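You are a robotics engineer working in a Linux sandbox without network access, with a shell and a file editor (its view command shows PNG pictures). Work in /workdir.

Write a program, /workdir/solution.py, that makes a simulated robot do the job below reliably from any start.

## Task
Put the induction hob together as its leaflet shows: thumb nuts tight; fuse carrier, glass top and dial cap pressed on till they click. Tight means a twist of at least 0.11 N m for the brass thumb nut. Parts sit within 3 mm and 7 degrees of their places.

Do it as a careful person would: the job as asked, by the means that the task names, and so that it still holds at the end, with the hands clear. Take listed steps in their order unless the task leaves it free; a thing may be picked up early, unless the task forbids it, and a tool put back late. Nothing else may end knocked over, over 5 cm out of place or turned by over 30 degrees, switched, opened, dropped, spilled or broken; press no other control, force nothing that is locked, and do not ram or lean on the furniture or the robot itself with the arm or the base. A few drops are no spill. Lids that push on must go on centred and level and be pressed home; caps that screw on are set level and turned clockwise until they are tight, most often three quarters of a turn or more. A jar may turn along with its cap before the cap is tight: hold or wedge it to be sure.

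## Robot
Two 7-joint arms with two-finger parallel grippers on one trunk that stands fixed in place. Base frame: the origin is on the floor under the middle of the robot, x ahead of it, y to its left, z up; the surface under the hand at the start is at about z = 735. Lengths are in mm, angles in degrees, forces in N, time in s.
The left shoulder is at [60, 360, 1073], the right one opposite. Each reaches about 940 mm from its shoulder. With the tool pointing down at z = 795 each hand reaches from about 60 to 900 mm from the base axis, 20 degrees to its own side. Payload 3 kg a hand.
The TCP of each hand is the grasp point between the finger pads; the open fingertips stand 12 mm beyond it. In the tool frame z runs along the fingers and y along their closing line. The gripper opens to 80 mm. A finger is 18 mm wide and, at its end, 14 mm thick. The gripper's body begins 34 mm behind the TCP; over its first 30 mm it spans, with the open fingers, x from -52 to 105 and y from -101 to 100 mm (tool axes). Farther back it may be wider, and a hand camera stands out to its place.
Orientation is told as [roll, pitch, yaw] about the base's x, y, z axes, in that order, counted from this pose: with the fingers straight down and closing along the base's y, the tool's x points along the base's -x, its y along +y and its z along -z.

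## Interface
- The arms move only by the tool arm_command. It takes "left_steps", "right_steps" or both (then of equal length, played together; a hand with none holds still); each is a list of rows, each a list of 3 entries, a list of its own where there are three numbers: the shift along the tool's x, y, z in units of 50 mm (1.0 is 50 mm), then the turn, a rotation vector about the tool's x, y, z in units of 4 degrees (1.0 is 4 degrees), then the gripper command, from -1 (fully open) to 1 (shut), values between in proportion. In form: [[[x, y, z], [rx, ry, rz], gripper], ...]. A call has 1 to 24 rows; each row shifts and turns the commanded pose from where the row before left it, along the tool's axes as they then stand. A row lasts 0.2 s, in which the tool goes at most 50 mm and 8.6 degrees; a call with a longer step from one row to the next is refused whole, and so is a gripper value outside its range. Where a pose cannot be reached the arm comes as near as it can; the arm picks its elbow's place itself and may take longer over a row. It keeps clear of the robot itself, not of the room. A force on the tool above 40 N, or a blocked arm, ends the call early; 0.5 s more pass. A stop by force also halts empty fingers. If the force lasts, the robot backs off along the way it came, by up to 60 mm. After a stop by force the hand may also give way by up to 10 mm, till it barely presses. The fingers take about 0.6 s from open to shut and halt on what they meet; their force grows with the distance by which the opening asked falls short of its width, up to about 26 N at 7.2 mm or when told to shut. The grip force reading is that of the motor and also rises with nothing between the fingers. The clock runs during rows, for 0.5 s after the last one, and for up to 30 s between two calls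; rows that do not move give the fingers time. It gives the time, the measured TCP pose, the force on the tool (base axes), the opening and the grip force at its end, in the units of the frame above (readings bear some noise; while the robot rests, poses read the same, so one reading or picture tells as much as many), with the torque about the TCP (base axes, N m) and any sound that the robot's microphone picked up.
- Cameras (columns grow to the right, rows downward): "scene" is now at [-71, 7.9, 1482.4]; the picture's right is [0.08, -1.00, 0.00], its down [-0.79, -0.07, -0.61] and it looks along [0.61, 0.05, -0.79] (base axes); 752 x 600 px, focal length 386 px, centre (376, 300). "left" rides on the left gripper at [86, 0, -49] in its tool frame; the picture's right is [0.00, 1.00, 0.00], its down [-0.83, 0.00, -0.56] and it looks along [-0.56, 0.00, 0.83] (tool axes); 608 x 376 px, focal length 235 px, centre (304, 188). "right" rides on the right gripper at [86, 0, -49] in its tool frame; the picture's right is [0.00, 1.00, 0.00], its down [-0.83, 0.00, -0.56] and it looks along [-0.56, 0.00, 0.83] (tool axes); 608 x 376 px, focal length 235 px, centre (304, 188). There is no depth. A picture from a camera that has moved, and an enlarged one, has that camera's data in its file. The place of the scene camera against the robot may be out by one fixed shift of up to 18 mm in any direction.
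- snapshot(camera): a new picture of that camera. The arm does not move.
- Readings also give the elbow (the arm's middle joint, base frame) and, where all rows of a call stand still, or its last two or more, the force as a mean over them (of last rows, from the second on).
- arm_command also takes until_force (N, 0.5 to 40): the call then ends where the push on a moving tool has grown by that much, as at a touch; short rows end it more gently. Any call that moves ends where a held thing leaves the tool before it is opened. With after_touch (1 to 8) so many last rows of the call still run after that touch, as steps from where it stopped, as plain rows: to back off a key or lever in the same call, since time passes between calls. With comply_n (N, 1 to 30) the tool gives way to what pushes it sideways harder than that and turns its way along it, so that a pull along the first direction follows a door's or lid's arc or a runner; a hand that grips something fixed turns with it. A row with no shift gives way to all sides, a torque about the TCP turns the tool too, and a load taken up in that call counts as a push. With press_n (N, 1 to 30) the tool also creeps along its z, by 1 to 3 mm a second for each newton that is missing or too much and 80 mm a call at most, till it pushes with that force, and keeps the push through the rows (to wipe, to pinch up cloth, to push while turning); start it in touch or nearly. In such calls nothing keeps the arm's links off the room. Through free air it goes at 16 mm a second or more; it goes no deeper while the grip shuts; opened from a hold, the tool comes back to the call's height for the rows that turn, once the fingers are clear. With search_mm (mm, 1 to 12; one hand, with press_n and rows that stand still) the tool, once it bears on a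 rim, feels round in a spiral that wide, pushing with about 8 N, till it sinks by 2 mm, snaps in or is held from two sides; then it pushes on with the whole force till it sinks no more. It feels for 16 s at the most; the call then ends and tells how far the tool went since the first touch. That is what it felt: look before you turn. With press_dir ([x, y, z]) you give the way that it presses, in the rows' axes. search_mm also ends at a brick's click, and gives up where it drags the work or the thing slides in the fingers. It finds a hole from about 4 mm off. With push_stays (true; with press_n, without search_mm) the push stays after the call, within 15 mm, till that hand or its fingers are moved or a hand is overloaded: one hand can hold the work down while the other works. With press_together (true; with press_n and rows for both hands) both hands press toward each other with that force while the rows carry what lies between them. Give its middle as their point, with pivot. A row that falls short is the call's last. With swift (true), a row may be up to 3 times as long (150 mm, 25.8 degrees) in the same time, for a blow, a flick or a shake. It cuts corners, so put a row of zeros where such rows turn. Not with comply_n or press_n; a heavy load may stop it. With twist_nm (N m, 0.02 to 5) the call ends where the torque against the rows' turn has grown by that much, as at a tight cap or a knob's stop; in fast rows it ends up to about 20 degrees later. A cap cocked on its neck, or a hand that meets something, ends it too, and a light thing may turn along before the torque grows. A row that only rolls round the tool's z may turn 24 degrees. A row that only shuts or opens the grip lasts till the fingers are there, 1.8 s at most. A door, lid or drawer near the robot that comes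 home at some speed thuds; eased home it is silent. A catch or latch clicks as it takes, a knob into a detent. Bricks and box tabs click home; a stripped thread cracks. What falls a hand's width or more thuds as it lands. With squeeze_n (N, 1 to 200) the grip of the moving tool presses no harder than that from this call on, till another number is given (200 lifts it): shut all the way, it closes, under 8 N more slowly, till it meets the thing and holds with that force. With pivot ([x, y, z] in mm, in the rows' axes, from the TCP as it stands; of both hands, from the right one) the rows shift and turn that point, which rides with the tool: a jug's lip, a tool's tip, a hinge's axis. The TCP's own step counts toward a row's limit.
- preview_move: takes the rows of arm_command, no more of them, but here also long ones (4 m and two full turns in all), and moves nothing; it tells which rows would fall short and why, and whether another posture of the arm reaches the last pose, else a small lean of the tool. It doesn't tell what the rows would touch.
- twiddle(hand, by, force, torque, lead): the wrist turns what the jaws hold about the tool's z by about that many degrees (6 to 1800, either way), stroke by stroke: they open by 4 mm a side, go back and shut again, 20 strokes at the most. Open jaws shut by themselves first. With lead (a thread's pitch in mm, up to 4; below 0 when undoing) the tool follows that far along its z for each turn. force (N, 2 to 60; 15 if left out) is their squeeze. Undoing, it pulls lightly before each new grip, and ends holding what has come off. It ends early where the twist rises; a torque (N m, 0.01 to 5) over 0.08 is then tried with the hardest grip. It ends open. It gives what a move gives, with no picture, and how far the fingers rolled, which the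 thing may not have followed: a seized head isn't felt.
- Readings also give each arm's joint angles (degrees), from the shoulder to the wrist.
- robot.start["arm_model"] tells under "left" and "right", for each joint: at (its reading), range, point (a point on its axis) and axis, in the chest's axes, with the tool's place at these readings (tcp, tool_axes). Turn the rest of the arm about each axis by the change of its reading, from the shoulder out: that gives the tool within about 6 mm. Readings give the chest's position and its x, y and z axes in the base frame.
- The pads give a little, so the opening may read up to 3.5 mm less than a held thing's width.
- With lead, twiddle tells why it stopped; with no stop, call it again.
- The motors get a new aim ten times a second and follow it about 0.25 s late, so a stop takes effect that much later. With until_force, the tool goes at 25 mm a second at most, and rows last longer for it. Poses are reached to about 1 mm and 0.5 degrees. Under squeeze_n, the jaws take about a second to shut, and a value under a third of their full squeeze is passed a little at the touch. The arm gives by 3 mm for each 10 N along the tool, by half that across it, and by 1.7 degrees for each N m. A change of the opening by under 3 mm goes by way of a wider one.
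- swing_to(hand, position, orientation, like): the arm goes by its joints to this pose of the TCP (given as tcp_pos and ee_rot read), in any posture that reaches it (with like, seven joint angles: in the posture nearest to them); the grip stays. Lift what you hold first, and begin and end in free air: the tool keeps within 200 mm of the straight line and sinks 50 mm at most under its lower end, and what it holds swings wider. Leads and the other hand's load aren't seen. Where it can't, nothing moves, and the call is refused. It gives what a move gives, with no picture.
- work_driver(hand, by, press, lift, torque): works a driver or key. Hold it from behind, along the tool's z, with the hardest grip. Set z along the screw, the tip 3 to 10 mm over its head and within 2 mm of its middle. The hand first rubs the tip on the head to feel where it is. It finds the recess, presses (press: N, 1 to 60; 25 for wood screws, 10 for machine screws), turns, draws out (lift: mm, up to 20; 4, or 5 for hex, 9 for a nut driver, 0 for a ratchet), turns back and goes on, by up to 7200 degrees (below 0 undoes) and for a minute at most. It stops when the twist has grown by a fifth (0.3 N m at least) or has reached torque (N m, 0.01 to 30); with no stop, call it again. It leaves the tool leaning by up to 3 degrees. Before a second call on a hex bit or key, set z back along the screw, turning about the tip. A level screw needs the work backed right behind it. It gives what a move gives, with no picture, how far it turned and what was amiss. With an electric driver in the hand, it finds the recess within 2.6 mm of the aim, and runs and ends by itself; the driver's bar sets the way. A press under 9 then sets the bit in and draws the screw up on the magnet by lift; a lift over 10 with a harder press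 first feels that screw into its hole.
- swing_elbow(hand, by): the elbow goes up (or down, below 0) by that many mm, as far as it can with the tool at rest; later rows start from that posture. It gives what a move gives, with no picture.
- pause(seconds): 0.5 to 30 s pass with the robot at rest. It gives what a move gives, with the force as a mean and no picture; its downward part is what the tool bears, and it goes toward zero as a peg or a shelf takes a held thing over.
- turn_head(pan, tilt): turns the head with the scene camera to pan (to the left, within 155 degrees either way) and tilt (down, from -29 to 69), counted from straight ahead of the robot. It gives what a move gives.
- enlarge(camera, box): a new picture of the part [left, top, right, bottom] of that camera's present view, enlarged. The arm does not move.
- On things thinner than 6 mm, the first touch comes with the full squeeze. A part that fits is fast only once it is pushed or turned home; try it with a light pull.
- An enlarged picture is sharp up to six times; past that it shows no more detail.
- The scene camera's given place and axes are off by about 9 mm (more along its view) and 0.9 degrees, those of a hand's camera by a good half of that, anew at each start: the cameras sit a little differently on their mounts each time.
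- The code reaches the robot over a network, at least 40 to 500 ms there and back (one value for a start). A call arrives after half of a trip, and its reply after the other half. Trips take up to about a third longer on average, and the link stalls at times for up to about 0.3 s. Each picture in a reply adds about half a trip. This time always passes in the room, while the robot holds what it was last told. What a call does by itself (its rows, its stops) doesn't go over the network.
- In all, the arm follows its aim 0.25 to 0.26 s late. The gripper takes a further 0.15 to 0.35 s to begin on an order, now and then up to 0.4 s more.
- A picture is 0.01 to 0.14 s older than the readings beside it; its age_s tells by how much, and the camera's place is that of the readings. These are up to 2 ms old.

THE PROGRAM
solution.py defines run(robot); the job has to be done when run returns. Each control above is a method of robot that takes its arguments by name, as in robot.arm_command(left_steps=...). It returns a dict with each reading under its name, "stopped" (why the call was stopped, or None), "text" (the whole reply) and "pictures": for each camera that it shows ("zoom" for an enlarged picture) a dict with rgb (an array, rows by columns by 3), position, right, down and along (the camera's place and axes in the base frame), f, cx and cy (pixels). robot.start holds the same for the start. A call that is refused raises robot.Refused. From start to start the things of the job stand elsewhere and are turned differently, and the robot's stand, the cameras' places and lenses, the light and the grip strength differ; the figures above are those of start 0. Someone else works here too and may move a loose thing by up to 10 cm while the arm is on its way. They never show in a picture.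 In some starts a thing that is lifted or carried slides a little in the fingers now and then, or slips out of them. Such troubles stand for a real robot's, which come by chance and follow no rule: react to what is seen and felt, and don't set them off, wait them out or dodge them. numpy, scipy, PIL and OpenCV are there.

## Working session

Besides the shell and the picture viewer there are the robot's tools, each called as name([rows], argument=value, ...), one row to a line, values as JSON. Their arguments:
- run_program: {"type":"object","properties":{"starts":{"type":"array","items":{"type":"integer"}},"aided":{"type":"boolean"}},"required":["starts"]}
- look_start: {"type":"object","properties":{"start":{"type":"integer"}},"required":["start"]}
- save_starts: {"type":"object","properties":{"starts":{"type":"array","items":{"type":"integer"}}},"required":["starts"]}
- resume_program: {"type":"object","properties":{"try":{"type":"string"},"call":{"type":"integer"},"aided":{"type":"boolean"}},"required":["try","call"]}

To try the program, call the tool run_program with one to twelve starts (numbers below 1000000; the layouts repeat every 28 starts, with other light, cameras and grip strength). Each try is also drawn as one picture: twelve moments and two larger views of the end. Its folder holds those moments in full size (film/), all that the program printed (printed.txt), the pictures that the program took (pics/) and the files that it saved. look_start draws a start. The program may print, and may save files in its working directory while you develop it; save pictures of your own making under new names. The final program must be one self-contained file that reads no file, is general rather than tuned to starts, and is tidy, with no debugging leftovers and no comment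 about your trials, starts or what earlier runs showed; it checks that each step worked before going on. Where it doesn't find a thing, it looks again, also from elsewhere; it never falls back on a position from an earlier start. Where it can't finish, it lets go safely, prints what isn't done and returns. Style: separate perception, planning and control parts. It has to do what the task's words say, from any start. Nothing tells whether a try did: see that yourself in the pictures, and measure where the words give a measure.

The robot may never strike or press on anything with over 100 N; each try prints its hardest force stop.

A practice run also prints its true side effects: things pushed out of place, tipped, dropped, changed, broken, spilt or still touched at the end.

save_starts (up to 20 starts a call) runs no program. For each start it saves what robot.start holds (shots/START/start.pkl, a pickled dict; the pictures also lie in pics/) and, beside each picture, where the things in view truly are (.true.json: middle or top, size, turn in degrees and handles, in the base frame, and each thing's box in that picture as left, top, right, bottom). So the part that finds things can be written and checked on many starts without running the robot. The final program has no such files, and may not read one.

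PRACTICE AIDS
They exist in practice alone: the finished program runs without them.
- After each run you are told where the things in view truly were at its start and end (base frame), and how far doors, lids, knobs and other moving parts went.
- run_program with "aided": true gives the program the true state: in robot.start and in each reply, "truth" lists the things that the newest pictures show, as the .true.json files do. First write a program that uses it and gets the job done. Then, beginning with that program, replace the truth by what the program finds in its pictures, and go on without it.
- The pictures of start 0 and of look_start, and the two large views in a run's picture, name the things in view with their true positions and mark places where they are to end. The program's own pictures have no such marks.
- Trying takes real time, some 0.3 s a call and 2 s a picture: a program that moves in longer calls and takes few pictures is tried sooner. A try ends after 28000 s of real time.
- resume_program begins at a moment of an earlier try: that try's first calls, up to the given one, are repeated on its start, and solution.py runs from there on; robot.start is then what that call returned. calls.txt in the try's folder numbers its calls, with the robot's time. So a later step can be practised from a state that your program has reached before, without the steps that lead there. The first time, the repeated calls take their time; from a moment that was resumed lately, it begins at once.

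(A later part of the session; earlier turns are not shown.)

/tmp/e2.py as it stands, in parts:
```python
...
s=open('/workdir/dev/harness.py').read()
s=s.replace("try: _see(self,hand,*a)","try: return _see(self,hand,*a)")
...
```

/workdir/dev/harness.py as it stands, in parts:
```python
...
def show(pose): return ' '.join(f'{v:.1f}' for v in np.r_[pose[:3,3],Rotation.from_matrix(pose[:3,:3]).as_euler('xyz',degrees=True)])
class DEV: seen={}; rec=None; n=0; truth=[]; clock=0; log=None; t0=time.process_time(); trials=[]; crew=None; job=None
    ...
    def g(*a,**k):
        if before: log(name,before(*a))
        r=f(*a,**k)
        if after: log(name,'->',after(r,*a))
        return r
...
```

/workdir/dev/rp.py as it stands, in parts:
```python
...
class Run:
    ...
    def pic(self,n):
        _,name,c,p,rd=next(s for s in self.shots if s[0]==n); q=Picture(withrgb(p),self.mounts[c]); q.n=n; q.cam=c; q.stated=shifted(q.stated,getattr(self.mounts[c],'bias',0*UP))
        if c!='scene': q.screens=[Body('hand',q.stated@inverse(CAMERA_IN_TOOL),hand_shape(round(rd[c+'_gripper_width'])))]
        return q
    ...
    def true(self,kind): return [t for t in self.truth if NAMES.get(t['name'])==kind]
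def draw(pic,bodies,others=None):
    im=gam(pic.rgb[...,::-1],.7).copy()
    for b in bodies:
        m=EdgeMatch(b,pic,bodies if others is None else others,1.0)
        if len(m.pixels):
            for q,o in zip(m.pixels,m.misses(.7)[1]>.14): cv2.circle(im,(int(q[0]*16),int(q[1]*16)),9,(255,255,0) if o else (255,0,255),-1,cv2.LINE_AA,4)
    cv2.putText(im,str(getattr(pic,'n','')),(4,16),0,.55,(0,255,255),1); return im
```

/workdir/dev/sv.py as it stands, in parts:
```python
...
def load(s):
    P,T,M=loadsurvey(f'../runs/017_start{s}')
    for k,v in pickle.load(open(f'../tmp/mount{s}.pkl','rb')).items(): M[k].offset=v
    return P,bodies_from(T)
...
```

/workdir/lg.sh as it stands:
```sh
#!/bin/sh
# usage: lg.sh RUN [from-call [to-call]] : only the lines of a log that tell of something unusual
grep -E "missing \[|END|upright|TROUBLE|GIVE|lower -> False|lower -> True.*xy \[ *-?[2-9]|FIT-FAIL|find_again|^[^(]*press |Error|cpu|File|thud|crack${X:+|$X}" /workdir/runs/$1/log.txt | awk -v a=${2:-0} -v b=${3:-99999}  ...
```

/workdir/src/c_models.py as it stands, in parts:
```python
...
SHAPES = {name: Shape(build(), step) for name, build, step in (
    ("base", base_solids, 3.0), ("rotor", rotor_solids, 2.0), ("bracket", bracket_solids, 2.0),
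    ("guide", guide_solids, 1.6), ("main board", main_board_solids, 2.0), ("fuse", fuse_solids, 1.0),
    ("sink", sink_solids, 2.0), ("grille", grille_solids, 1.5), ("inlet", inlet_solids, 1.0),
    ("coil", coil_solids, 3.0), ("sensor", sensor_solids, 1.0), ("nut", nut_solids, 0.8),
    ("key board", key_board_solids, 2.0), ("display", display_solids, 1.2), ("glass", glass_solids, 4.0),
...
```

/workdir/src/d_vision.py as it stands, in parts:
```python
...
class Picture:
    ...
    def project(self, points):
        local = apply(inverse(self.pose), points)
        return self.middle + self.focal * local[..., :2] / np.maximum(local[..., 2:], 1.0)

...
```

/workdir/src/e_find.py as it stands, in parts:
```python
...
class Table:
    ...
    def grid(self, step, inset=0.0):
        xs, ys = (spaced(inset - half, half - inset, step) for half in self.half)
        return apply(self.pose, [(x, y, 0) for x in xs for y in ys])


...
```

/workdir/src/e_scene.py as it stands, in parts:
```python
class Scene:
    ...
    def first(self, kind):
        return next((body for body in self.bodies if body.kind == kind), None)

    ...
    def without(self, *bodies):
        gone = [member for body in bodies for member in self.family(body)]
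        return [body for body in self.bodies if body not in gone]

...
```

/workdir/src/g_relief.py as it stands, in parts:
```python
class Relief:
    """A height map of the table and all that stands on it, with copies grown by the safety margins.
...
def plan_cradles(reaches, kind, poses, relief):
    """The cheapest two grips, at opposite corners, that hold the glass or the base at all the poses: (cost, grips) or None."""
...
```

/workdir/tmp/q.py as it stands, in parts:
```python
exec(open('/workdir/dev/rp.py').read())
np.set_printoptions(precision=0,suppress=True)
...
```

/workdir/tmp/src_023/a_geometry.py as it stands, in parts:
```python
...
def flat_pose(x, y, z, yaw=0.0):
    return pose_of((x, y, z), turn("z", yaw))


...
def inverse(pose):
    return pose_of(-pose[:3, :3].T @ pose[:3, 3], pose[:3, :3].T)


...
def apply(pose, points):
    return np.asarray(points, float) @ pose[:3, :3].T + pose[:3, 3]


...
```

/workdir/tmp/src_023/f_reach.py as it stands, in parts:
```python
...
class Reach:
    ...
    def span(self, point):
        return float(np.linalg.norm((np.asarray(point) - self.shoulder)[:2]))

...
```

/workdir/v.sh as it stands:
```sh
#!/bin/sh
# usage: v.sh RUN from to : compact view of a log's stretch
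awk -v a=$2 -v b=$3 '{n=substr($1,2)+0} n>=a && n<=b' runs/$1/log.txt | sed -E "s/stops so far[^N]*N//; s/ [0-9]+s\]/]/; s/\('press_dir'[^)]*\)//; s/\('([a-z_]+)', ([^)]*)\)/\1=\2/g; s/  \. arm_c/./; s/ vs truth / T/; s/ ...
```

```bash
cd /workdir; ./lg.sh 024_start41; N='fit glass|held' ./v.sh 024_start41 0 200 | tail -50; sed -n 1,239p src/d_vision.py
```

```text
[95] missing ['nut'] table 735.0179334828146 734.9594699237955 ['-3.4 4.8 10.3 0.1 -0.4 0.3', '1.6 -3.0 1.5 -0.1 -0.1 0.1'] c
[131] TROUBLE the hands can't hold the glass on its way @ clear_round_glass shift_glass lay take
[132] TROUBLE the hands can't hold the glass on its way @ clear_round_glass shift_glass lay take
[133] TROUBLE the hands can't hold the glass on its way @ clear_round_glass shift_glass lay take
[133] GIVE UP g ()
[133] TROUBLE the hands can't hold the glass on its way @ clear_round_glass shift_glass lay take
[133] TROUBLE the hands can't hold the glass on its way @ clear_round_glass shift_glass lay take
[133] TROUBLE the hands can't hold the glass on its way @ clear_round_glass shift_glass lay take
[133] GIVE UP g ()
[135] END undone ['guide', 'rotor', 'bracket', 'main board', 'fuse', 'sink', 'grille', 'inlet', 'coil', 'sensor', 'nut', 'nut
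[135] cpu 52.849656513
[88] recognise 1 views: 
[91] recognise 1 views: 
[95] recognise 1 views: inlet 0.84 @426,134
[95] STATE survey
[95] missing ['nut'] table 735.0179334828146 734.9594699237955 ['-3.4 4.8 10.3 0.1 -0.4 0.3', '1.6 -3.0 1.5 -0.1 -0.1 0.1'] cpu 39.434096556
[95] shift_glass 0.0
[95] shift_glass 62.0
[95] take PAIR glass 401.4 -50.6 763.0 -0.0 0.0 166.3 to 341.1 -36.0 763.0 -0.0 0.0 166.3
[101] . l z 817.8 F [-1.0, -0.9, -0.5] w 50.1 r z 818.5 F [0.3, 0.2, 0.7] w 50.0 
[102] . until_force=8 l z 786.1 F [-0.4, 0.3, 0.6] w 50.1 r z 786.5 F [-0.7, 0.5, 1.2] w 50.0 
[103] . press_n=22.0 press_together=True l z 786.3 F [-21.5, -8.5, 0.8] w 51.0 r z 788.9 F [20.5, 7.4, -0.6] w 51.2 
[104] . l z 793.7 F [-20.8, -7.0, -2.8] w 51.0 r z 797.5 F [20.9, 7.7, -3.5] w 51.2 
[107] . l z 797.0 F [-21.0, -7.1, -2.7] w 51.0 r z 800.2 F [20.8, 6.7, -2.8] w 51.2 
[108] . l z 798.6 F [-20.0, -8.6, -2.3] w 51.0 r z 801.3 F [20.5, 8.4, -3.8] w 51.2 
[109] . l z 797.5 F [-22.9, -7.4, -3.2] w 51.1 r z 798.9 F [21.2, 7.2, -2.5] w 51.2 
[110] . l z 798.2 F [-21.1, -6.1, -2.8] w 51.0 r z 799.4 F [21.7, 6.4, -3.6] w 51.2 
[113] . l z 788.0 F [-21.1, -7.6, -2.7] w 51.0 r z 790.7 F [20.3, 6.8, -3.9] w 51.2 
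[114] . l z 787.3 F [-21.4, -8.5, -3.7] w 51.0 r z 788.1 F [19.9, 7.7, -3.5] w 50.8 
[115] . l z 786.7 F [-21.4, -8.6, -2.5] w 51.1 r z 787.6 F [20.4, 8.3, -1.9] w 51.3 
[116] . l z 786.4 F [-19.7, -5.6, 0.8] w 50.8 r z 787.6 F [20.7, 10.0, 0.7] w 51.3 
[118] . l z 786.3 F [0.0, 0.2, 0.6] w 49.5 r z 786.4 F [0.7, -0.5, 0.1] w 50.1 
[119] . l z 810.6 F [0.1, -0.4, 0.3] w 49.5 r z 811.4 F [-0.2, 0.1, -0.3] w 50.1 
[120] . l z 855.8 F [0.5, -0.1, -0.8] w 49.5 r z 856.4 F [-0.6, -0.4, -0.2] w 50.1 
[123] . l z 927.0 F [0.1, -0.5, 0.5] w 79.9 left hand out of reach, approached as far as the arm can: row 5 (row 5: the arm would meet the o
[124] . l z 949.6 F [-0.2, -0.1, 0.7] w 79.9 left hand out of reach, approached as far as the arm can: row 1 (row 1: the arm would meet the 
[125] . swing l z 1334.6 F [0.6, -0.1, 0.1] w 79.9 
[128] recognise nut 1 views: nut 0.48 @603,24
[131] recognise nut 1 views: nut 0.88 @603,24
[131] shift_glass 0.0
[131] take PAIR glass 339.7 -37.6 763.0 0.0 -0.0 166.4 to 401.4 -50.6 763.0 -0.0 0.0 166.3
[131] TROUBLE the hands can't hold the glass on its way @ clear_round_glass shift_glass lay take
[132] shift_glass 0.0
[132] take PAIR glass 339.7 -37.6 763.0 0.0 -0.0 166.4 to 401.4 -50.6 763.0 -0.0 0.0 166.3
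[132] TROUBLE the hands can't hold the glass on its way @ clear_round_glass shift_glass lay take
[133] shift_glass 0.0
[133] take PAIR glass 339.7 -37.6 763.0 0.0 -0.0 166.4 to 401.4 -50.6 763.0 -0.0 0.0 166.3
[133] TROUBLE the hands can't hold the glass on its way @ clear_round_glass shift_glass lay take
[133] GIVE UP g ()
[133] shift_glass 0.0
[133] take PAIR glass 339.7 -37.6 763.0 0.0 -0.0 166.4 to 401.4 -50.6 763.0 -0.0 0.0 166.3
[133] TROUBLE the hands can't hold the glass on its way @ clear_round_glass shift_glass lay take
[133] shift_glass 0.0
[133] take PAIR glass 339.7 -37.6 763.0 0.0 -0.0 166.4 to 401.4 -50.6 763.0 -0.0 0.0 166.3
[133] TROUBLE the hands can't hold the glass on its way @ clear_round_glass shift_glass lay take
[133] shift_glass 0.0
[133] take PAIR glass 339.7 -37.6 763.0 0.0 -0.0 166.4 to 401.4 -50.6 763.0 -0.0 0.0 166.3
[133] TROUBLE the hands can't hold the glass on its way @ clear_round_glass shift_glass lay take
[133] GIVE UP g ()
[135] END undone ['guide', 'rotor', 'bracket', 'main board', 'fuse', 'sink', 'grille', 'inlet', 'coil', 'sensor', 'nut', 'nut', 'nut', 'key 
[135] cpu 52.849656513

# ======================================================================================
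# Perception: pictures, and the fitting of shapes to their edges
# ======================================================================================

@dataclass(eq=False)
class Body:
    """A thing at a pose."""
    kind: str
    pose: np.ndarray
    shape: Shape = None

    def __post_init__(self):
        self.shape = self.shape or SHAPES[self.kind]

    @property
    def centre(self):
        return apply(self.pose, self.shape.centre)

    @property
    def cloud(self):
        return apply(self.pose, self.shape.cloud)

    def hides(self, points, eye):
        back = inverse(self.pose)
        way, start = eye - points, self.centre - points
        share = np.clip((start * way).sum(1) / (way * way).sum(1), 0, 1)
        near = np.linalg.norm(start - share[:, None] * way, axis=1) < self.shape.radius
        hidden = np.zeros(len(points), bool)
        if near.any():
            hidden[near] = self.shape.hides(apply(back, points[near]), apply(back, eye))
        return hidden


@dataclass(eq=False)
class Mount:
    """How a camera really sits, against the place that its pictures state, and the table's colour as it sees it."""
    offset: np.ndarray = field(default_factory=lambda: np.eye(4))
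    table: np.ndarray = None


class Picture:
    def __init__(self, data, mount, screens=()):
        """Screens are bodies that move with the camera and hide things from it: the fingers."""
        self.rgb = np.ascontiguousarray(data["rgb"])
        axes = Rotation.from_matrix(np.array([data["right"], data["down"], data["along"]]).T).as_matrix()
        self.stated = pose_of(data["position"], axes)
        self.focal, self.middle = data["f"], np.array([data["cx"], data["cy"]]) - 0.5
        self.mount, self.screens = mount, list(screens)
        self._slopes = None

    @property
    def pose(self):
        return self.stated @ self.mount.offset

    @property
    def eye(self):
        return self.pose[:3, 3]

    def project(self, points):
        local = apply(inverse(self.pose), points)
        return self.middle + self.focal * local[..., :2] / np.maximum(local[..., 2:], 1.0)

    def on_plane(self, pixels, z):
        flat = (np.asarray(pixels, float) - self.middle) / self.focal
        rays = np.concatenate([flat, np.ones_like(flat[..., :1])], -1) @ self.pose[:3, :3].T
        return self.eye + rays * ((z - self.eye[2]) / np.minimum(rays[..., 2:], -1e-3))

    def holds(self, pixels, margin=2):
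        size = np.array(self.rgb.shape[1::-1])
        return np.all((pixels > margin) & (pixels < size - 1 - margin), axis=-1)

    def shows(self, points, others=()):
        seen = self.holds(self.project(points))
        for body in itertools.chain(self.screens, others):
            seen[seen] = ~body.hides(points[seen], self.eye)
        return seen

    @property
    def slopes(self):
        """Colour gradients along columns and rows, with the shadows lifted."""
        if self._slopes is None:
            smooth = cv2.GaussianBlur(np.sqrt(self.rgb.astype(np.float32) + 12) * 16, (0, 0), 0.8)
            self._slopes = [cv2.Scharr(smooth, cv2.CV_32F, dx, 1 - dx, scale=1 / 32) for dx in (1, 0)]
        return self._slopes


def sample(image, pixels, fill=0):
    pixels = pixels.astype(np.float32)
    return cv2.remap(image, pixels[..., 0], pixels[..., 1], cv2.INTER_LINEAR, borderValue=fill)


class EdgeMatch:
    """The visible edge points of a body in one picture, each with the picture's edges across it."""

    def __init__(self, body, picture, others, reach):
        self.body, self.picture = body, picture
        local, tangent, weight, owner = body.shape.outline(apply(inverse(body.pose), picture.eye))
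        points = apply(body.pose, local)
        pixels = picture.project(points)
        along = picture.project(apply(body.pose, local + 0.1 * tangent)) - pixels
        self.whole = weight.sum()
        depth = apply(inverse(picture.pose), points)[:, 2]
        scale = np.maximum(depth, 1.0) / picture.focal
        slant = np.linalg.norm(along, axis=1) * scale / 0.1
        seen = picture.shows(points, [b for b in others if b is not body]) & (slant > 0.25)
        self.local, self.pixels, self.scale, self.owner = local[seen], pixels[seen], scale[seen], owner[seen]
        self.weight = weight[seen] * np.minimum(slant[seen], 1.0)
        self.tangent = unit(along[seen])
        self.normal = self.tangent[:, ::-1] * (1, -1)
        self.offsets, self.strength = self._find(reach) if seen.any() else (np.zeros((0, 1)), np.zeros((0, 1)))

    def _find(self, reach):
        span = int(np.ceil(reach / np.median(self.scale))) + 3
        steps = np.arange(-span, span + 1.0)
        grid = self.pixels[:, None] + steps[:, None] * self.normal[:, None]
        gx, gy = (sum(sample(image, grid + t * self.tangent[:, None]) for t in (-1.5, 0, 1.5)) / 3
                  for image in self.picture.slopes)
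        across, along = (np.sqrt(((gx * way[:, :1, None] + gy * way[:, 1:, None]) ** 2).mean(2))
                         for way in (self.normal, self.tangent))
        before, here, after = across[:, :-2], across[:, 1:-1], across[:, 2:]
        peak = (here >= before) & (here > after) & (here > 0.9) & (along[:, 1:-1] < 0.55 * here)
        fine = 0.5 * (before - after) / np.minimum(before - 2 * here + after, -1e-6)
        return steps[1:-1] + np.where(peak, fine, 0), np.where(peak, here / (here + 4.0), 0)

    def misses(self, reach):
        """For each point: how far the likeliest edge is off (mm), and how much that counts."""
        moved = ((self.picture.project(apply(self.body.pose, self.local)) - self.pixels) * self.normal).sum(1)
        miss = (self.offsets - moved[:, None]) * self.scale[:, None]
        width = np.maximum(0.6 * reach, 0.9 * self.scale)[:, None]
        liking = self.strength * np.exp(-0.5 * (miss / width) ** 2)
        rows, best = np.arange(len(miss)), liking.argmax(1)
        return miss[rows, best], liking[rows, best]

    def jacobians(self):
        """Change of the misses with a small shift and turn of the body, and of the camera."""
        camera = self.picture.pose
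        world = apply(self.body.pose, self.local)
        seen = apply(inverse(camera), world)
        by_seen = np.c_[self.normal, -(self.normal * seen[:, :2]).sum(1) / seen[:, 2]]
        by_world = by_seen @ camera[:3, :3].T
        return (np.c_[by_world, np.cross(world - self.body.pose[:3, 3], by_world)],
                -np.c_[by_seen, np.cross(seen, by_seen)])


@dataclass
class Belief:
    """What is known of a pose before the fit: its spread (mm, degrees) along and about given axes."""
    spread: tuple
    axes: np.ndarray = field(default_factory=lambda: np.eye(3))

    @property
    def root(self):
        spread = np.array(self.spread, float) * np.repeat([1, np.pi / 180], 3)
        return np.kron(np.eye(2), self.axes.T) / spread[:, None]


LYING = Belief((20, 20, 0.05, 0.03, 0.03, 20))
NUDGED = Belief((4, 4, 0.02, 0.01, 0.01, 3))
SEATED = Belief((0.7, 0.7, 0.02, 0.01, 0.01, 0.5))
FIXED = Belief((0.01,) * 6)
MOUNTED = Belief((5, 5, 8, 0.6, 0.6, 0.6))


@dataclass
class Support:
    """How much of a body's outline is in view, and the share of that which the pictures bear out."""
    seen: float
    borne: float


def fit(beliefs, pictures, others=(), reaches=(2.0, 1.0, 0.5, 0.35), mounts=(), mounted=MOUNTED):
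    """Moves the bodies (and the given camera mounts) till their edges lie on those of the pictures."""
    bodies = list(beliefs)
    slot = {item: slice(6 * k, 6 * k + 6) for k, item in enumerate([*bodies, *mounts])}
    first = {body: body.pose for body in bodies}
    others = [*bodies, *(b for b in others if b not in beliefs)]
    for reach in reaches:
        matches = [EdgeMatch(b, p, others, 1.5 * reach) for b in bodies for p in pictures]
        for _ in range(4):
            normal, pull = np.zeros((6 * len(slot),) * 2), np.zeros(6 * len(slot))
            for match in matches:
                miss, liking = match.misses(reach)
                rows = np.zeros((len(miss), len(pull)))
                rows[:, slot[match.body]], by_camera = match.jacobians()
                if match.picture.mount in slot:
                    rows[:, slot[match.picture.mount]] = by_camera
                weight = liking * match.weight / (0.3 ** 2 + match.scale ** 2)
                normal += rows.T @ (rows * weight[:, None])
                pull += rows.T @ (weight * miss)
            for item, at in slot.items():
                now, then, root = ((item.pose, first[item], beliefs[item].root) if item in beliefs
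                                   else (item.offset, np.eye(4), mounted.root))
                strayed = np.r_[now[:3, 3] - then[:3, 3], to_rotvec(now[:3, :3] @ then[:3, :3].T)]
                normal[at, at] += root.T @ root
                pull[at] -= root.T @ root @ strayed
                if item in beliefs and SYMMETRY.get(item.kind) == 0:
                    normal[at, at][3:, 3:] += 1e8 * np.outer(now[:3, 2], now[:3, 2])
            step = np.linalg.solve(normal, pull)
            for item, at in slot.items():
                shift, rotation = step[at][:3], from_rotvec(step[at][3:])
                if item in beliefs:
                    item.pose = pose_of(item.pose[:3, 3] + shift, rotation @ item.pose[:3, :3])
                else:
                    item.offset = item.offset @ pose_of(shift, rotation)
    return {body: support([m for m in matches if m.body is body]) for body in bodies}


def support(matches):
    borne = sum((m.weight * (m.misses(0.7)[1] > 0.14)).sum() for m in matches)
    seen = sum(m.weight.sum() for m in matches)
    return Support(seen / max(sum(m.whole for m in matches), 1e-6), borne / max(seen, 1e-6))


def calibrate_on_fingers(picture):
    """A first estimate of a hand camera's mount, from where it sees the hand's own fingers."""
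    fingers, picture.screens = picture.screens, []
    tried = []
    for start in itertools.product((-4, 4), (-4, 4), (-11, 0, 11)):
        picture.mount.offset = pose_of(start)
        result = fit({fingers[0]: FIXED}, [picture], reaches=(5, 2.5, 1), mounts=[picture.mount],
                     mounted=Belief((5, 5, 8, 0.02, 0.02, 0.1)))
        tried.append((result[fingers[0]].borne, picture.mount.offset))
    picture.mount.offset, picture.screens = max(tried, key=lambda item: item[0])[1], fingers


def calibrate_on_glass(glass, base, pictures, others, mounts):
    """Fits the mounts together with the glass and the base, beginning with the ring, which can't be mistaken.

    Their heights stay as stated unless the pictures clearly say otherwise.
    """
    ring, stated = Body("ring", glass.pose), [glass.pose[2, 3], base.pose[2, 3]]
    fit({ring: Belief((20, 20, 0.02, 0.01, 0.01, 0.01))}, pictures, [], (24, 12, 6, 3), mounts)
    glass.pose = ring.pose
    fit(dict.fromkeys((glass, base), Belief((20, 20, 3, 0.1, 0.1, 5))), pictures, others, (8, 4, 2, 0.8), mounts)
    if abs(glass.pose[2, 3] - stated[0]) < 3:
        for body, z in zip((glass, base), stated):
            body.pose = flat_pose(*body.pose[:2, 3], z, yaw_of(body.pose))
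        fit(dict.fromkeys((glass, base), Belief((5, 5, 0.005, 0.01, 0.01, 2))), pictures, others, (2, 1, 0.8), mounts)
```

```bash
cd /workdir; cat > tmp/a1.py <<'E'
exec(open('/workdir/dev/rp.py').read())
R=Run('024_start41'); sc=R.scene; g=sc.first('glass'); home=g.pose
for b in sc.bodies: print(b.kind,show(b.pose),[round(r.span(b.centre)) for r in R.reaches])
for xy in ((341.1,-36),(339.7,-37.6),(343,-36.5),(346,-37)):
    g.pose=flat_pose(*xy,763,166.4)
    rel=Relief(sc.table,sc.without(g))
    p=plan_cradles(R.reaches,'glass',[g.pose,home],rel); print(xy,p and p[0])
    for c in itertools.product((1,-1),repeat=2): print('  ',c,[round(r.span(apply(g.pose,np.multiply(c+(0,),SHAPES['glass'].high)))) for r in R.reaches])
E
python3 tmp/a1.py; grep -E "^\[12[34] " runs/024_start41/log.txt
```

```text
column [ 59.8 360.  713.    0.    0.    0. ] [1, 720]
column [  59.8 -360.   713.     0.     0.     0. ] [720, 1]
glass [401.37 -50.63 763.02  -0.     0.01 166.3 ] [534, 461]
base [ 787.55  -48.04  734.96   -0.     -0.   -179.02] [834, 792]
leaflet [ 830.94 -483.68  735.01   -0.04    0.    179.87] [1143, 781]
rest [401.37 -50.63 735.02  -0.     0.01 166.3 ] [534, 461]
key board [ 428.68 -408.23  735.02   -0.     -0.    -92.56] [852, 372]
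coil [ 821.16 -287.57  735.      0.      0.    179.53] [996, 769]
rack [ 441.62 -232.86  735.02   -0.     -0.     -0.55] [705, 402]
main board [ 423.7  -323.09  734.95    0.     -0.    175.79] [774, 366]
guide [ 389.89 -503.47  735.04    0.      0.    126.94] [924, 360]
bracket [805.9  106.   735.02  -0.    -0.   171.09] [788, 880]
nut [552.84  96.49 735.02  -0.     0.    -0.  ] [559, 672]
sensor [ 550.1  -429.15  735.02    0.     -0.      0.  ] [929, 495]
grille [ 528.39 -473.78  735.01   -0.      0.01   97.74] [956, 482]
display [ 288.72 -415.46  735.01   -0.      0.     82.16] [809, 236]
sink [ 503.77 -236.07  738.04    0.      0.    179.06] [743, 461]
cap [631.7  108.21 735.    -0.     0.    -0.  ] [625, 739]
nut [705.99  95.54 735.02  -0.     0.    -0.  ] [698, 791]
fuse [ 312.48 -276.19  735.02   -0.      0.     78.37] [685, 266]
rotor [ 647.63 -298.95  735.02    0.      0.      5.77] [884, 592]
inlet [426.47 133.99 735.01  -0.     0.   170.26] [431, 615]
(341.1, -36) 3.724353604661654
   (1, 1) [485, 266]
   (1, -1) [291, 501]
   (-1, 1) [681, 441]
   (-1, -1) [560, 612]
(339.7, -37.6) None
   (1, 1) [486, 264]
   (1, -1) [291, 499]
   (-1, 1) [682, 439]
   (-1, -1) [560, 610]
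(343, -36.5) 2.3901333106602447
   (1, 1) [486, 266]
   (1, -1) [292, 501]
   (-1, 1) [683, 442]
   (-1, -1) [562, 613]
(346, -37) 2.0556842087977363
   (1, 1) [487, 267]
   (1, -1) [294, 501]
   (-1, 1) [685, 445]
   (-1, -1) [565, 615]
[123 242s]   . arm_c l z 927.0 F [0.1, -0.5, 0.5] w 79.9  left hand out of reach, approached as far as the arm can: row 5 (row 5: the arm would meet the other arm; short by 37.0 mm and 5.0 degrees)
[124 244s]   . arm_c l z 949.6 F [-0.2, -0.1, 0.7] w 79.9  left hand out of reach, approached as far as the arm can: row 1 (row 1: the arm would meet the other arm; short by 23.0 mm and 0.0 degrees)
```

```bash
cd /workdir; ./lg.sh 024_start36 | head -60; grep -E "shift_glass|recognise|clear_away|clear_round" runs/024_start36/log.txt | head -50 | cut -c1-150
```

```text
[95] missing ['sensor', 'nut', 'nut'] table 735.0348252514624 734.9907640591031 ['0.8 -1.1 13.4 0.2 -0.0 -0.3', '-1.9 -4.6 0.
[627] press inlet 7
[643] TROUBLE the left hand does not get to its goal @ put_aside take grasp feel fail
[644] TROUBLE there is no free place for the coil @ mount seat fetch put_aside
[645] TROUBLE there is no free place for the coil @ mount seat fetch put_aside
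[645] GIVE UP g coil
[646] TROUBLE there is no free place for the sensor @ mount seat fetch put_aside
[647] TROUBLE there is no free place for the sensor @ mount seat fetch put_aside
[647] TROUBLE there is no free place for the sensor @ mount seat fetch put_aside
[647] GIVE UP g sensor
[767] TROUBLE the nut has not been found @ mount part_for
[815] TROUBLE the nut has not been found @ mount part_for
[859] TROUBLE the nut has not been found @ mount part_for
[859] GIVE UP g nut
[921] TROUBLE there is no place on the table for the base @ _run_code lower_base
[922] TROUBLE there is no place on the table for the base @ _run_code lower_base
[922] TROUBLE there is no place on the table for the base @ _run_code lower_base
[922] GIVE UP g ()
[923] END undone ['coil', 'sensor', 'nut', 'glass', 'cap']
[923] cpu 177.242272913
[18 33s]   recognise glass 6 views: glass 0.74 @541,149
[18 33s]   recognise base 6 views: base 0.57 @771,420
[40 90s]   recognise  6 views: key board 0.84 @810,-180, coil 0.65 @928,264, main board 0.66 @733,-54, rack 0.51 @669,47
[40 90s]   recognise  6 views: bracket 0.63 @636,499, cap 0.76 @469,332, guide 0.65 @845,49, fuse 0.71 @584,-63, nut 0.75 @535,416, sink 0.59 @712,90,
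[45 127s]   recognise  1 views: cap 0.78 @469,332, nut 0.68 @535,416
[48 131s]   recognise nut 1 views: nut 0.91 @535,416
[53 140s]   recognise  1 views: fuse 0.86 @583,-63
[59 153s]   recognise  1 views: sink 0.77 @712,90, display 0.41 @667,45
[62 158s]   recognise display 1 views: display 0.80 @668,46
[65 164s]   recognise  1 views: grille 0.81 @864,-51
[69 175s]   recognise  1 views: inlet 0.86 @364,215
[72 180s]   recognise  1 views: 
[75 184s]   recognise  1 views: 
[78 188s]   recognise  1 views: 
[82 198s]   recognise  1 views: 
[86 208s]   recognise  1 views: 
[89 211s]   recognise  1 views: 
[92 215s]   recognise  1 views: rotor 0.49 @799,145
[95 220s]   recognise rotor 1 views: rotor 0.62 @799,144
[95 220s] shift_glass 0.0
[95 220s] clear_away inlet [  81. -169.   11.]
[120 270s] shift_glass 62.0
[152 327s]   recognise  1 views: nut 0.95 @593,316
[155 330s]   recognise  1 views: 
[158 333s]   recognise  1 views: 
[158 333s] clear_away nut [-154.  -83.    6.]
[181 368s] shift_glass -62.0
[215 423s]   recognise  1 views: 
[218 425s]   recognise  1 views: 
[221 428s]   recognise  1 views: sensor 0.95 @501,-13
[221 428s] clear_away sensor [141.  90.   9.]
[246 463s] shift_glass 0.0
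[275 509s] clear_round_glass -> ['nut']
[739 1566s]   recognise nut 6 views: 
[743 1577s]   recognise nut 1 views: 
[746 1580s]   recognise nut 1 views: 
[749 1584s]   recognise nut 1 views: 
[752 1587s]   recognise nut 1 views: 
[756 1596s]   recognise nut 1 views: 
[759 1600s]   recognise nut 1 views: 
[763 1610s]   recognise nut 1 views: 
[767 1620s]   recognise nut 1 views: 
[782 1657s]   recognise nut 6 views: 
[786 1668s]   recognise nut 1 views: 
[789 1672s]   recognise nut 1 views: 
[792 1676s]   recognise nut 1 views: 
[796 1685s]   recognise nut 1 views: 
[800 1695s]   recognise nut 1 views: 
[803 1699s]   recognise nut 1 views: 
[807 1704s]   recognise nut 1 views: 
```

```bash
cd /workdir; sed -n 1,332p src/e_find.py
```

```text
# ======================================================================================
# Perception: finding the table and the things on it by colour and silhouette
# ======================================================================================

@dataclass(eq=False)
class Table:
    """The table top: a rectangle whose x axis points away from the robot."""
    pose: np.ndarray
    half: np.ndarray

    @property
    def z(self):
        return self.pose[2, 3]

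    def outline(self, margin=0.0, far=None):
        x, y = self.half + margin
        back = x if far is None else self.half[0] + far
        return apply(self.pose, [(-x, -y, 0), (back, -y, 0), (back, y, 0), (-x, y, 0)])

    def inset(self, points):
        """How far each point lies inside the table's edge."""
        return (self.half - np.abs(apply(inverse(self.pose), points)[..., :2])).min(-1)

    def grid(self, step, inset=0.0):
        xs, ys = (spaced(inset - half, half - inset, step) for half in self.half)
        return apply(self.pose, [(x, y, 0) for x in xs for y in ys])


# Mean and spread of each tone's log(red / green), log(blue / green) and log(green), less the table's.
TONES = {"table": ((0, 0, -0.15), (0.022, 0.035, 0.45)),
         "dark": ((0.09, 0.15, -1.35), (0.08, 0.10, 0.42)), "glass": ((0.13, 0.15, -0.8), (0.05, 0.07, 0.8)),
         "grey": ((0.09, 0.17, -0.38), (0.035, 0.05, 0.36)), "metal": ((0.14, 0.11, -0.15), (0.04, 0.05, 0.42)),
         "white": ((0.14, 0.10, 0.15), (0.04, 0.05, 0.25)), "print": ((0.15, 0.10, -0.1), (0.05, 0.07, 0.7)),
         "brass": ((0.27, -0.5, -0.25), (0.09, 0.26, 0.45)), "yellow": ((0.31, -0.55, -0.05), (0.06, 0.25, 0.3)),
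         "copper": ((0.9, -0.4, -1.25), (0.28, 0.25, 0.5)), "red": ((0.72, 0.06, -0.8), (0.26, 0.09, 0.45)),
         "green": ((-0.85, -0.43, -0.15), (0.32, 0.15, 0.3)), "wood": ((0.38, -0.22, -0.15), (0.08, 0.12, 0.42))}
LABELS = {tone: index for index, tone in enumerate([*TONES, "hole"])}


def colours(rgb):
    red, green, blue = cv2.split(np.log(cv2.GaussianBlur(rgb, (0, 0), 0.6).astype(np.float32) + 10))
    return cv2.merge([red - green, blue - green, green])


def table_colour(picture, within=None):
    """The colour of the table: the greenest of the large, even areas (within the mask, if one is given)."""
    colour = colours(picture.rgb)
    rough = cv2.morphologyEx(colour, cv2.MORPH_GRADIENT, np.ones((5, 5)))
    even = (rough[..., 2] < 0.15) & (colour[..., 2] > 3.9) & (True if within is None else within)
    values = colour[even]
    if len(values) < 200:
        return None
    counts, *edges = np.histogram2d(values[:, 0], values[:, 1], 100, [(-0.5, 0.5)] * 2)
    counts = ndimage.gaussian_filter(counts, 1.2)
    peaks = np.argwhere((counts == ndimage.maximum_filter(counts, 7)) & (counts > 0.04 * counts.max()))
    hue = min(edges[0][peaks] + 0.005, key=lambda peak: peak[0] + 0.3 * peak[1])
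    return np.median(values[np.abs(values[:, :2] - hue).max(1) < 0.03], axis=0)


def likeness(colour, tone):
    """From 0 to 1: how well each pixel, less the table's colour, suits the tone."""
    mean, spread = (np.float32(v) for v in TONES[tone])
    off = (colour - mean) / spread
    return 1 / (1 + (np.einsum("ijk,ijk->ij", off, off) / 7) ** 2)


def find_table(pictures, z, within=None):
    """The least rectangle round what the pictures show of the table's colour."""
    points = []
    for picture in pictures:
        area = None if within is None else area_of(picture, within.outline(60))
        colour = table_colour(picture, area)
        if colour is None:
            continue
        mask = (likeness(colours(picture.rgb) - colour, "table") > 0.4) & (True if area is None else area)
        mask = cv2.morphologyEx(mask.astype(np.uint8), cv2.MORPH_OPEN, np.ones((5, 5)))
        _, labels, stats, _ = cv2.connectedComponentsWithStats(mask)
        pixels = np.argwhere((mask > 0) & (stats[labels, cv2.CC_STAT_AREA] > 700))[::3, ::-1]
        points.append(picture.on_plane(pixels, z)[:, :2])
    centre, size, angle = cv2.minAreaRect(np.vstack(points).astype(np.float32))
    quarter = max(range(4), key=lambda k: heading(angle + 90 * k)[:2] @ centre)
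    return Table(flat_pose(*centre, z, angle + 90 * quarter), np.roll(size, quarter) / 2)


def area_of(picture, corners):
    """The pixels that show a flat polygon."""
    mask = np.zeros(picture.rgb.shape[:2], np.uint8)
    rim = np.linspace(corners, np.roll(corners, 1, 0), 30).reshape(-1, 3)
    rim = rim[apply(inverse(picture.pose), rim)[:, 2] > 20]
    if len(rim):
        fill(mask, picture.project(rim).clip(-9e3, 9e3), 1)
    return mask > 0


def fill(image, pixels, value):
    cv2.fillConvexPoly(image, cv2.convexHull((pixels * 8 + 0.5).astype(np.int32)), value, shift=3)


def paint(image, picture, bodies, corner=(0, 0), shrink=1):
    """Draws the tones of the bodies into a picture of labels, the lowest solids first."""
    solids = []
    for body in bodies:
        points = apply(body.pose, body.shape.corners)
        pixels = picture.project(points) / shrink - corner
        for solid, part in zip(body.shape.solids, body.shape.parts):
            top = solid.pose[:3, 3] + np.sign(body.pose[2, 2]) * (solid.half[2] + 0.1 * solid.flat) * UP
            solids.append((body.pose[2, 3] + top[2] * body.pose[2, 2] if abs(body.pose[2, 2]) > 0.7
                           else points[part, 2].max(), pixels[part], solid.tone))
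    for _, pixels, tone in sorted(solids, key=lambda solid: solid[0]):
        fill(image, pixels - 0.5 * unit(pixels - pixels.mean(0)), LABELS[tone])
    return image


class Evidence:
    """What the colours of one picture say, given the table and the bodies that are already known."""

    def __init__(self, picture, table, known=()):
        self.picture = picture
        self.hidden = cv2.dilate(paint(np.zeros(picture.rgb.shape[:2], np.uint8), picture, picture.screens),
                                 np.ones((7, 7))) > 0
        self.on_table = area_of(picture, table.outline(-3)) & ~self.hidden
        bare = self.on_table & (paint(np.zeros(self.hidden.shape, np.uint8), picture, known) == 0)
        colour = table_colour(picture, bare)
        if colour is not None and (bare.mean() > 0.1 or picture.mount.table is None):
            picture.mount.table = colour
        self.colour = colours(picture.rgb) - (picture.mount.table if picture.mount.table is not None else (0, 0, 5))
        plain = cv2.morphologyEx(np.uint8((likeness(self.colour, "table") > 0.6) & self.on_table), cv2.MORPH_OPEN, np.ones((5, 5)))
        border = self.on_table & ~area_of(picture, table.outline(-25))
        if plain.any():
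            fill(plain, np.argwhere(plain)[:, ::-1], 1)
        self.on_table &= ~border | (plain > 0)
        self.explain(known)

    def explain(self, known):
        labels = paint(np.zeros(self.hidden.shape, np.uint8), self.picture, known)
        explained = np.where(self.on_table | (labels > 0), 0, 0.6).astype(np.float32)
        for tone, label in LABELS.items():
            near = cv2.dilate((labels == label).astype(np.uint8), np.ones((3, 3))) > 0
            if near.any():
                explained = np.maximum(explained, near * likeness(self.colour, tone if tone in TONES else "dark"))
        self.odd, self.layers = np.where(self.hidden, 0, 1 - explained), {}

    def layer(self, tone, shrink=1):
        """For each pixel: how much better a thing of this tone would explain it; for no tone, how odd it is."""
        if (tone, shrink) not in self.layers:
            if shrink > 1:
                layer = cv2.blur(self.layer(tone), (shrink, shrink))[::shrink, ::shrink].copy()
            elif tone is None:
                layer = self.odd
            else:
                like = likeness(self.colour, tone)
                layer = np.where(self.hidden, 0, like * self.odd - (1 - like) * (1 - 0.8 * self.odd))
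            self.layers[tone, shrink] = layer
        return self.layers[tone, shrink]

    def size(self, shape, point):
        """About how many pixels a shape spans at a point."""
        depth = max(apply(inverse(self.picture.pose), point)[2], 20)
        return np.sqrt(np.prod((shape.high - shape.low)[:2])) * self.picture.focal / depth

    def match(self, bodies, reach):
        """Slides each silhouette by up to a share of its radius: its best score, at most 1, and the body there."""
        shape, middle = bodies[0].shape, self.picture.project(bodies[0].centre)
        size = self.size(shape, bodies[0].centre)
        shrink = int(np.ceil(size / 30))
        reach = int(reach * shape.radius / np.sqrt(np.prod((shape.high - shape.low)[:2])) * size / shrink) + 1
        hulls = self.picture.project(np.vstack([apply(body.pose, shape.hull) for body in bodies]))
        side = fft.next_fast_len(int(2 * (min(np.abs(hulls - middle).max() / shrink, 80) + reach + 4)), real=True)
        corner = np.round(middle / shrink - side / 2)
        window = np.float32([[1, 0, -corner[0]], [0, 1, -corner[1]]])
        spectra = fft.rfft2([cv2.warpAffine(self.layer(tone, shrink), window, (side, side), flags=cv2.INTER_NEAREST)
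                             for tone in [None, *shape.tones]])
        found = []
        for body in bodies:
            labels = paint(np.zeros((side, side), np.uint8), self.picture, [body], corner, shrink)
            inside = np.sign(labels)
            ring = cv2.dilate(inside, np.ones((7, 7))) - cv2.dilate(inside, np.ones((3, 3)))
            weights = np.float32([ring * (-0.5 * inside.sum() / max(ring.sum(), 1)), *(labels == LABELS[t] for t in shape.tones)])
            scores = fft.irfft2((spectra * fft.rfft2(weights).conj()).sum(0), (side, side)) / max(inside.sum(), 1)
            _, score, _, at = cv2.minMaxLoc(np.roll(scores, (reach, reach), (0, 1))[:2 * reach + 1, :2 * reach + 1])
            moved = self.picture.on_plane(middle + shrink * np.subtract(at, reach), body.centre[2])
            found.append((score, Body(body.kind, shifted(body.pose, moved - self.picture.on_plane(middle, body.centre[2])))))
        return found

    def spots(self, shape, z):
        """Points at the height z near which the colours suit the shape, each with its promise."""
        size = self.size(shape, self.picture.on_plane(np.array(self.hidden.shape[::-1]) / 2, z))
        shrink = int(np.ceil(size / 16))
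        suits = np.max([self.layer(tone, shrink) for tone in shape.tones], axis=0).clip(0)
        suits = cv2.GaussianBlur(suits, (0, 0), size / shrink / 3) - 0.6 * cv2.GaussianBlur(suits, (0, 0), size / shrink)
        suits *= cv2.dilate(np.uint8(self.on_table), np.ones((9, 9)))[::shrink, ::shrink]
        peaks = np.argwhere((suits > 0.1) & (suits == cv2.dilate(suits, np.ones((11, 11)))))
        return [(suits[row, column], self.picture.on_plane((shrink * column, shrink * row), z)) for row, column in peaks]

    def clarity(self, points, known):
        """How well the picture shows the points: unhidden, large, and from above."""
        way = self.picture.eye - points.mean(0)
        sharp = min(3.0, self.picture.focal / np.linalg.norm(way))
        return self.picture.shows(points, known).mean() ** 2 * unit(way)[2] ** 2 * sharp ** 0.5


def resting(kind, attitude, spot, yaw):
    """The pose of a thing that lies in the given attitude with its middle over the spot."""
    shape, rotation = SHAPES[kind], turn("z", yaw) @ attitude
    middle = rotation @ shape.centre
    return pose_of(spot - np.array([middle[0], middle[1], (shape.hull @ rotation[2]).min()]), rotation)


def guesses(kind, evidences, known, floor, attitudes):
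    """Scored bodies whose silhouettes suit the pictures; floor gives the height on which a thing lies at a point."""
    shape, spots, found = SHAPES[kind], [], []
    for evidence in evidences:
        for promise, spot in evidence.spots(shape, floor(None) + shape.centre[2]):
            spot = evidence.picture.on_plane(evidence.picture.project(spot), floor(spot) + shape.centre[2])
            round_it = spot + [0.7 * shape.radius * heading(angle) + shape.centre[2] * UP for angle in range(0, 360, 45)]
            spots.append((promise * evidence.clarity(round_it, known), evidence, spot - shape.centre[2] * UP))
    taken = []
    for promise, evidence, spot in sorted(spots, key=lambda item: -item[0]):
        repeats = sum(np.linalg.norm(spot - other) < shape.radius for other in taken)
        if repeats > 1 or len(taken) > 1200 / max(shape.radius, 70) or promise < 0.02:
            continue
        taken.append(spot)
        tried = evidence.match([Body(kind, resting(kind, attitude, spot, yaw))
                                for attitude in attitudes for yaw in yaws(kind, attitude)], 0.9)
        best = max(score for score, _ in tried)
        found += [item for item in tried if item[0] > max(0.12, best - 0.1)]
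    return found


def yaws(kind, attitude):
    period = SYMMETRY.get(kind, 360) if abs(attitude[2, 2]) > 0.99 else 360
    shape = SHAPES[kind]
    slender = np.divide(*np.sort((shape.high - shape.low)[:2]))
    return spaced(0, period, np.clip(min(600 / shape.radius, 36 * slender), 5.5, 20))


def distinct(scored, most):
    """The best of the scored bodies, without near repeats."""
    kept = []
    for _, body in sorted(scored, key=lambda item: -item[0]):
        if len(kept) < most and not any(alike(body, other, 0.4 * body.shape.radius, 25) for other in kept):
            kept.append(body)
    return kept


def alike(one, other, near, turned):
    if np.linalg.norm(one.centre - other.centre) > near or one.pose[:3, 2] @ other.pose[:3, 2] < 0.97:
        return False
    period = SYMMETRY.get(one.kind, 360)
    return period == 0 or abs(wrap(yaw_of(inverse(one.pose) @ other.pose), period)) < turned


def merit(body, evidences, known):
    """Fits a guessed body to the pictures that show it best, and rates it from 0 to 1."""
    points = body.cloud[::len(body.shape.cloud) // 40]
    ranked = sorted(((evidence.clarity(points, known), k) for k, evidence in enumerate(evidences)), reverse=True)
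    chosen = [evidences[k] for value, k in ranked[:2] if value >= 0.5 * ranked[0][0]]
    span = np.clip(body.shape.radius / 10, 3, 16)
    borne = fit({body: LYING}, [e.picture for e in chosen], known, np.geomspace(span, 1, 3 + int(span / 6)))[body].borne
    return max(0.0, np.mean([evidence.match([body], 0)[0][0] for evidence in chosen])) ** 0.5 * borne


def overlap(one, other):
    """The share of one body that lies in the other."""
    if np.linalg.norm(one.centre - other.centre) > one.shape.radius + other.shape.radius:
        return 0.0
    return float((other.shape.gap(apply(inverse(other.pose) @ one.pose, one.shape.skin[::3])) < 1.0).mean())


def recognise(wanted, evidences, known, floor, attitudes=attitudes, least=0.3):
    """Finds as many of the wanted kinds as the pictures show, the surest first: {body: merit}."""
    for evidence in evidences:
        evidence.explain(known)
    rated = []
    for kind, fallen in itertools.product(sorted(set(wanted)), (False, True)):
        ways = [attitude for attitude in attitudes(kind) if tipped(attitude) == fallen]
        scored = guesses(kind, evidences, known, floor, ways) if ways else []
        rated += [((0.87 if fallen else 1) * merit(body, evidences, known), body)
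                  for body in distinct(scored, 3 + 2 * wanted.count(kind))]
        for evidence in evidences:
            evidence.layers.clear()
    found = {}
    for rating, body in sorted(rated, key=lambda item: -item[0] * item[1].shape.radius ** 0.15):
        free = all(max(overlap(body, other), overlap(other, body)) < 0.2 for other in found)
        if rating > least and free and [b.kind for b in found].count(body.kind) < wanted.count(body.kind):
            found[body] = rating
    return found


def find_leaflet(evidences, table):
    """Places the leaflet so that all views see print on it, and some view sees past its rim."""
    sheet, foot = (solid.pose for solid in SHAPES["leaflet"].solids)

    def probes(out):
        rim = [apply(sheet, [(x, 0, -149 - out) for x in spaced(-210, 210, 50)])]
        for side in (210 + out, -210 - out):
            rim += [apply(sheet, [(side, 0, z) for z in (-130, -90, -40, 30)]), apply(foot, [(side, y, 0) for y in (-60, 0, 60)])]
        return np.maximum(np.vstack(rim), (-np.inf, -np.inf, 0))

    def solidity(points):
        value = np.full(points.shape[:-1], 2.0, np.float32)
        for evidence in evidences:
            layer = np.where(evidence.hidden, 2, evidence.layer("print"))
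            value = np.minimum(value, sample(layer, evidence.picture.project(points), 2))
        return np.where(value > 1, 0, value)

    spots, angles = table.grid(24, 80), np.arange(0, 360, 7.5)
    for margin in (22, 10, 5):
        scores = [solidity(spots[:, None] + probes(-margin) @ turn("z", yaw).T).mean(1)
                  - 0.5 * solidity(spots[:, None] + probes(margin) @ turn("z", yaw).T).mean(1) for yaw in angles]
        row, column = np.unravel_index(np.argmax(scores), np.shape(scores))
        spot, yaw, steps = spots[column], angles[row], np.linspace(-1.2, 1.2, 9) * margin
        spots, angles = spot + [(x, y, 0) for x in steps for y in steps], yaw + steps / 3
    return Body("leaflet", flat_pose(*spot, yaw)) if np.max(scores) > 0.5 else None


def odd_spots(evidences, table, known, step=3):
    """Places over the table where every view shows something that the known bodies do not explain."""
    xs, ys = (np.arange(8 - half, half - 8, step) for half in table.half)
    points = apply(table.pose, np.stack(np.meshgrid(ys, (5.0, 12.0, 20.0), xs), -1)[..., [2, 0, 1]])
    least = np.full(points.shape[:3], 2.0, np.float32)
    for evidence in evidences:
        evidence.explain(known)
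        covered = evidence.hidden | (paint(np.zeros(evidence.hidden.shape, np.uint8), evidence.picture, known) > 0)
        layer = np.where(covered, 2, evidence.layer(None))
        least = np.minimum(least, [sample(layer, pixels, 2) for pixels in evidence.picture.project(points)])
    mask = cv2.morphologyEx(np.uint8(((least > 0.7) & (least <= 1)).any(0)), cv2.MORPH_OPEN, np.ones((2, 2)))
    _, labels, stats, _ = cv2.connectedComponentsWithStats(mask)
    areas = stats[1:, cv2.CC_STAT_AREA] * step ** 2
    return [points[0][labels == k + 1].mean(0) for k in np.argsort(-areas) if areas[k] > 130]
```

```bash
cd /workdir; cat > tmp/a2.py <<'E'
exec(open('/workdir/dev/rp.py').read())
R=Run('024_start36'); sc=R.scene; rest=sc.first('rest')
T=[t for t in R.truth if 'nut' in t['name'] or 'sensor' in t['name']]
d=json.load(open('/workdir/runs/024_start36/s_clear.json'))
for t in d['truth']:
    if 'nut' in t['name'] or 'sensor' in t['name']: print(t['name'],t['centre'],apply(inverse(rest.pose),t['centre']).round())
for b in sc.bodies:
    if b.kind in('nut','base','glass'): print(b.kind,show(b.pose), apply(inverse(rest.pose),b.centre).round())
import glob
for f in glob.glob('/workdir/shots/8/pics/*.true.json'):
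    for t in json.load(open(f)) if isinstance(json.load(open(f)),list) else json.load(open(f))['things']:
        if 'nut' in t['name']: print(f[-20:],t['centre'],apply(inverse(rest.pose),t['centre']).round())
E
python3 tmp/a2.py; ls runs/024_start36 | grep -v '^f0' | head -30
```

```text
brass thumb nut [366.0, 118.0, 741.0] [147. -98.   6.]
brass thumb nut [535.0, 416.0, 741.0] [-181. -195.    6.]
brass thumb nut [593.0, 316.0, 741.0] [-154.  -83.    6.]
heat sensor [501.0, -13.0, 743.0] [141.  90.   8.]
brass thumb nut [592.0, 317.0, 755.0] [-154.  -84.   20.]
brass thumb nut [716.0, 590.0, 816.0] [-433. -194.   81.]
brass thumb nut [714.0, 593.0, 766.0] [-433. -198.   31.]
brass thumb nut [714.0, 593.0, 765.0] [-433. -198.   30.]
brass thumb nut [714.0, 591.0, 754.0] [-432. -196.   19.]
brass thumb nut [714.0, 591.0, 748.0] [-432. -196.   13.]
brass thumb nut [713.0, 592.0, 746.0] [-432. -198.   11.]
brass thumb nut [715.0, 592.0, 741.0] [-433. -196.    6.]
heat sensor [501.0, -14.0, 756.0] [142.  91.  21.]
heat sensor [501.0, -14.0, 757.0] [142.  91.  22.]
heat sensor [667.0, -164.0, 781.0] [127. 314.  46.]
heat sensor [668.0, -165.0, 766.0] [127. 315.  31.]
heat sensor [668.0, -164.0, 756.0] [126. 315.  21.]
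heat sensor [668.0, -163.0, 750.0] [125. 314.  15.]
heat sensor [667.0, -165.0, 748.0] [128. 315.  13.]
heat sensor [668.0, -164.0, 747.0] [126. 315.  12.]
heat sensor [668.0, -165.0, 747.0] [127. 315.  12.]
heat sensor [667.0, -165.0, 743.0] [128. 315.   8.]
glass [ 540.02  149.79  763.03   -0.01    0.02 -135.96] [-0. -0. 43.]
base [ 770.84  421.41  734.99    0.      0.   -132.57] [-355.  -35.   26.]
nut [535.21 415.99 735.03  -0.     0.     0.  ] [-182. -195.    6.]
/000_scene.true.json [366.0, 118.0, 741.0] [147. -98.   6.]
/000_scene.true.json [535.0, 416.0, 741.0] [-181. -195.    6.]
/000_right.true.json [366.0, 118.0, 741.0] [147. -98.   6.]
/000_right.true.json [535.0, 416.0, 741.0] [-181. -195.    6.]
s/000_left.true.json [366.0, 118.0, 741.0] [147. -98.   6.]
s/000_left.true.json [535.0, 416.0, 741.0] [-181. -195.    6.]
calls.txt
film
film.png
log.txt
pics
printed.txt
replies.jsonl
s_00guid.json
s_01roto.json
s_02brac.json
s_03main.json
s_04fuse.json
s_05sink.json
s_06gril.json
s_07inle.json
s_10nut.json
s_11nut.json
s_13key .json
s_14disp.json
s_base.json
s_clear.json
s_survey.json
solution.py
```

```bash
cd /workdir; cat > tmp/a3.py <<'E'
exec(open('/workdir/dev/rp.py').read())
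R=Run('024_start36'); ims=[]
for n in [s[0] for s in R.shots if 212<=s[0]<=218]:
    p=R.pic(n); im=draw(p,[]); u=p.project(np.array([366,118,741.])); cv2.circle(im,tuple(int(v) for v in u),25,(0,0,255),1); ims.append(cv2.resize(im,(608,376)))
cv2.imwrite('tmp/o.png',grid(ims,2))
E
python3 tmp/a3.py; ./v.sh 024_start36 205 222
```

```text
[205] . l z 803.5 F [1.7, 7.9, 6.8] w 50.6 r z 787.5 F [-1.6, -5.8, -3.3] w 50.9 
[206] . l z 799.3 F [-0.2, 0.0, 0.1] w 50.5 r z 790.4 F [0.2, -0.2, 1.2] w 49.5 stopped in row 2 (right hand): the held thing left the tool;
[207] . l z 799.1 F [0.4, 0.1, 0.1] w 50.5 r z 790.3 F [0.3, -0.3, 0.7] w 49.5 
[208] . l z 824.1 F [-0.9, 0.5, -0.1] w 50.5 r z 814.4 F [0.1, -0.3, -0.5] w 49.5 
[209] . l z 868.1 F [0.0, 0.0, -0.9] w 50.5 r z 859.9 F [-0.4, -0.6, -1.3] w 49.5 
[211] fit glass 0.92 d 1.6 0.5 0.0 -0.2 0.0 -0.3
[215] recognise 1 views: 
[218] recognise 1 views: 
[221] recognise 1 views: sensor 0.95 @501,-13
[221] clear_away sensor [141. 90. 9.]
```

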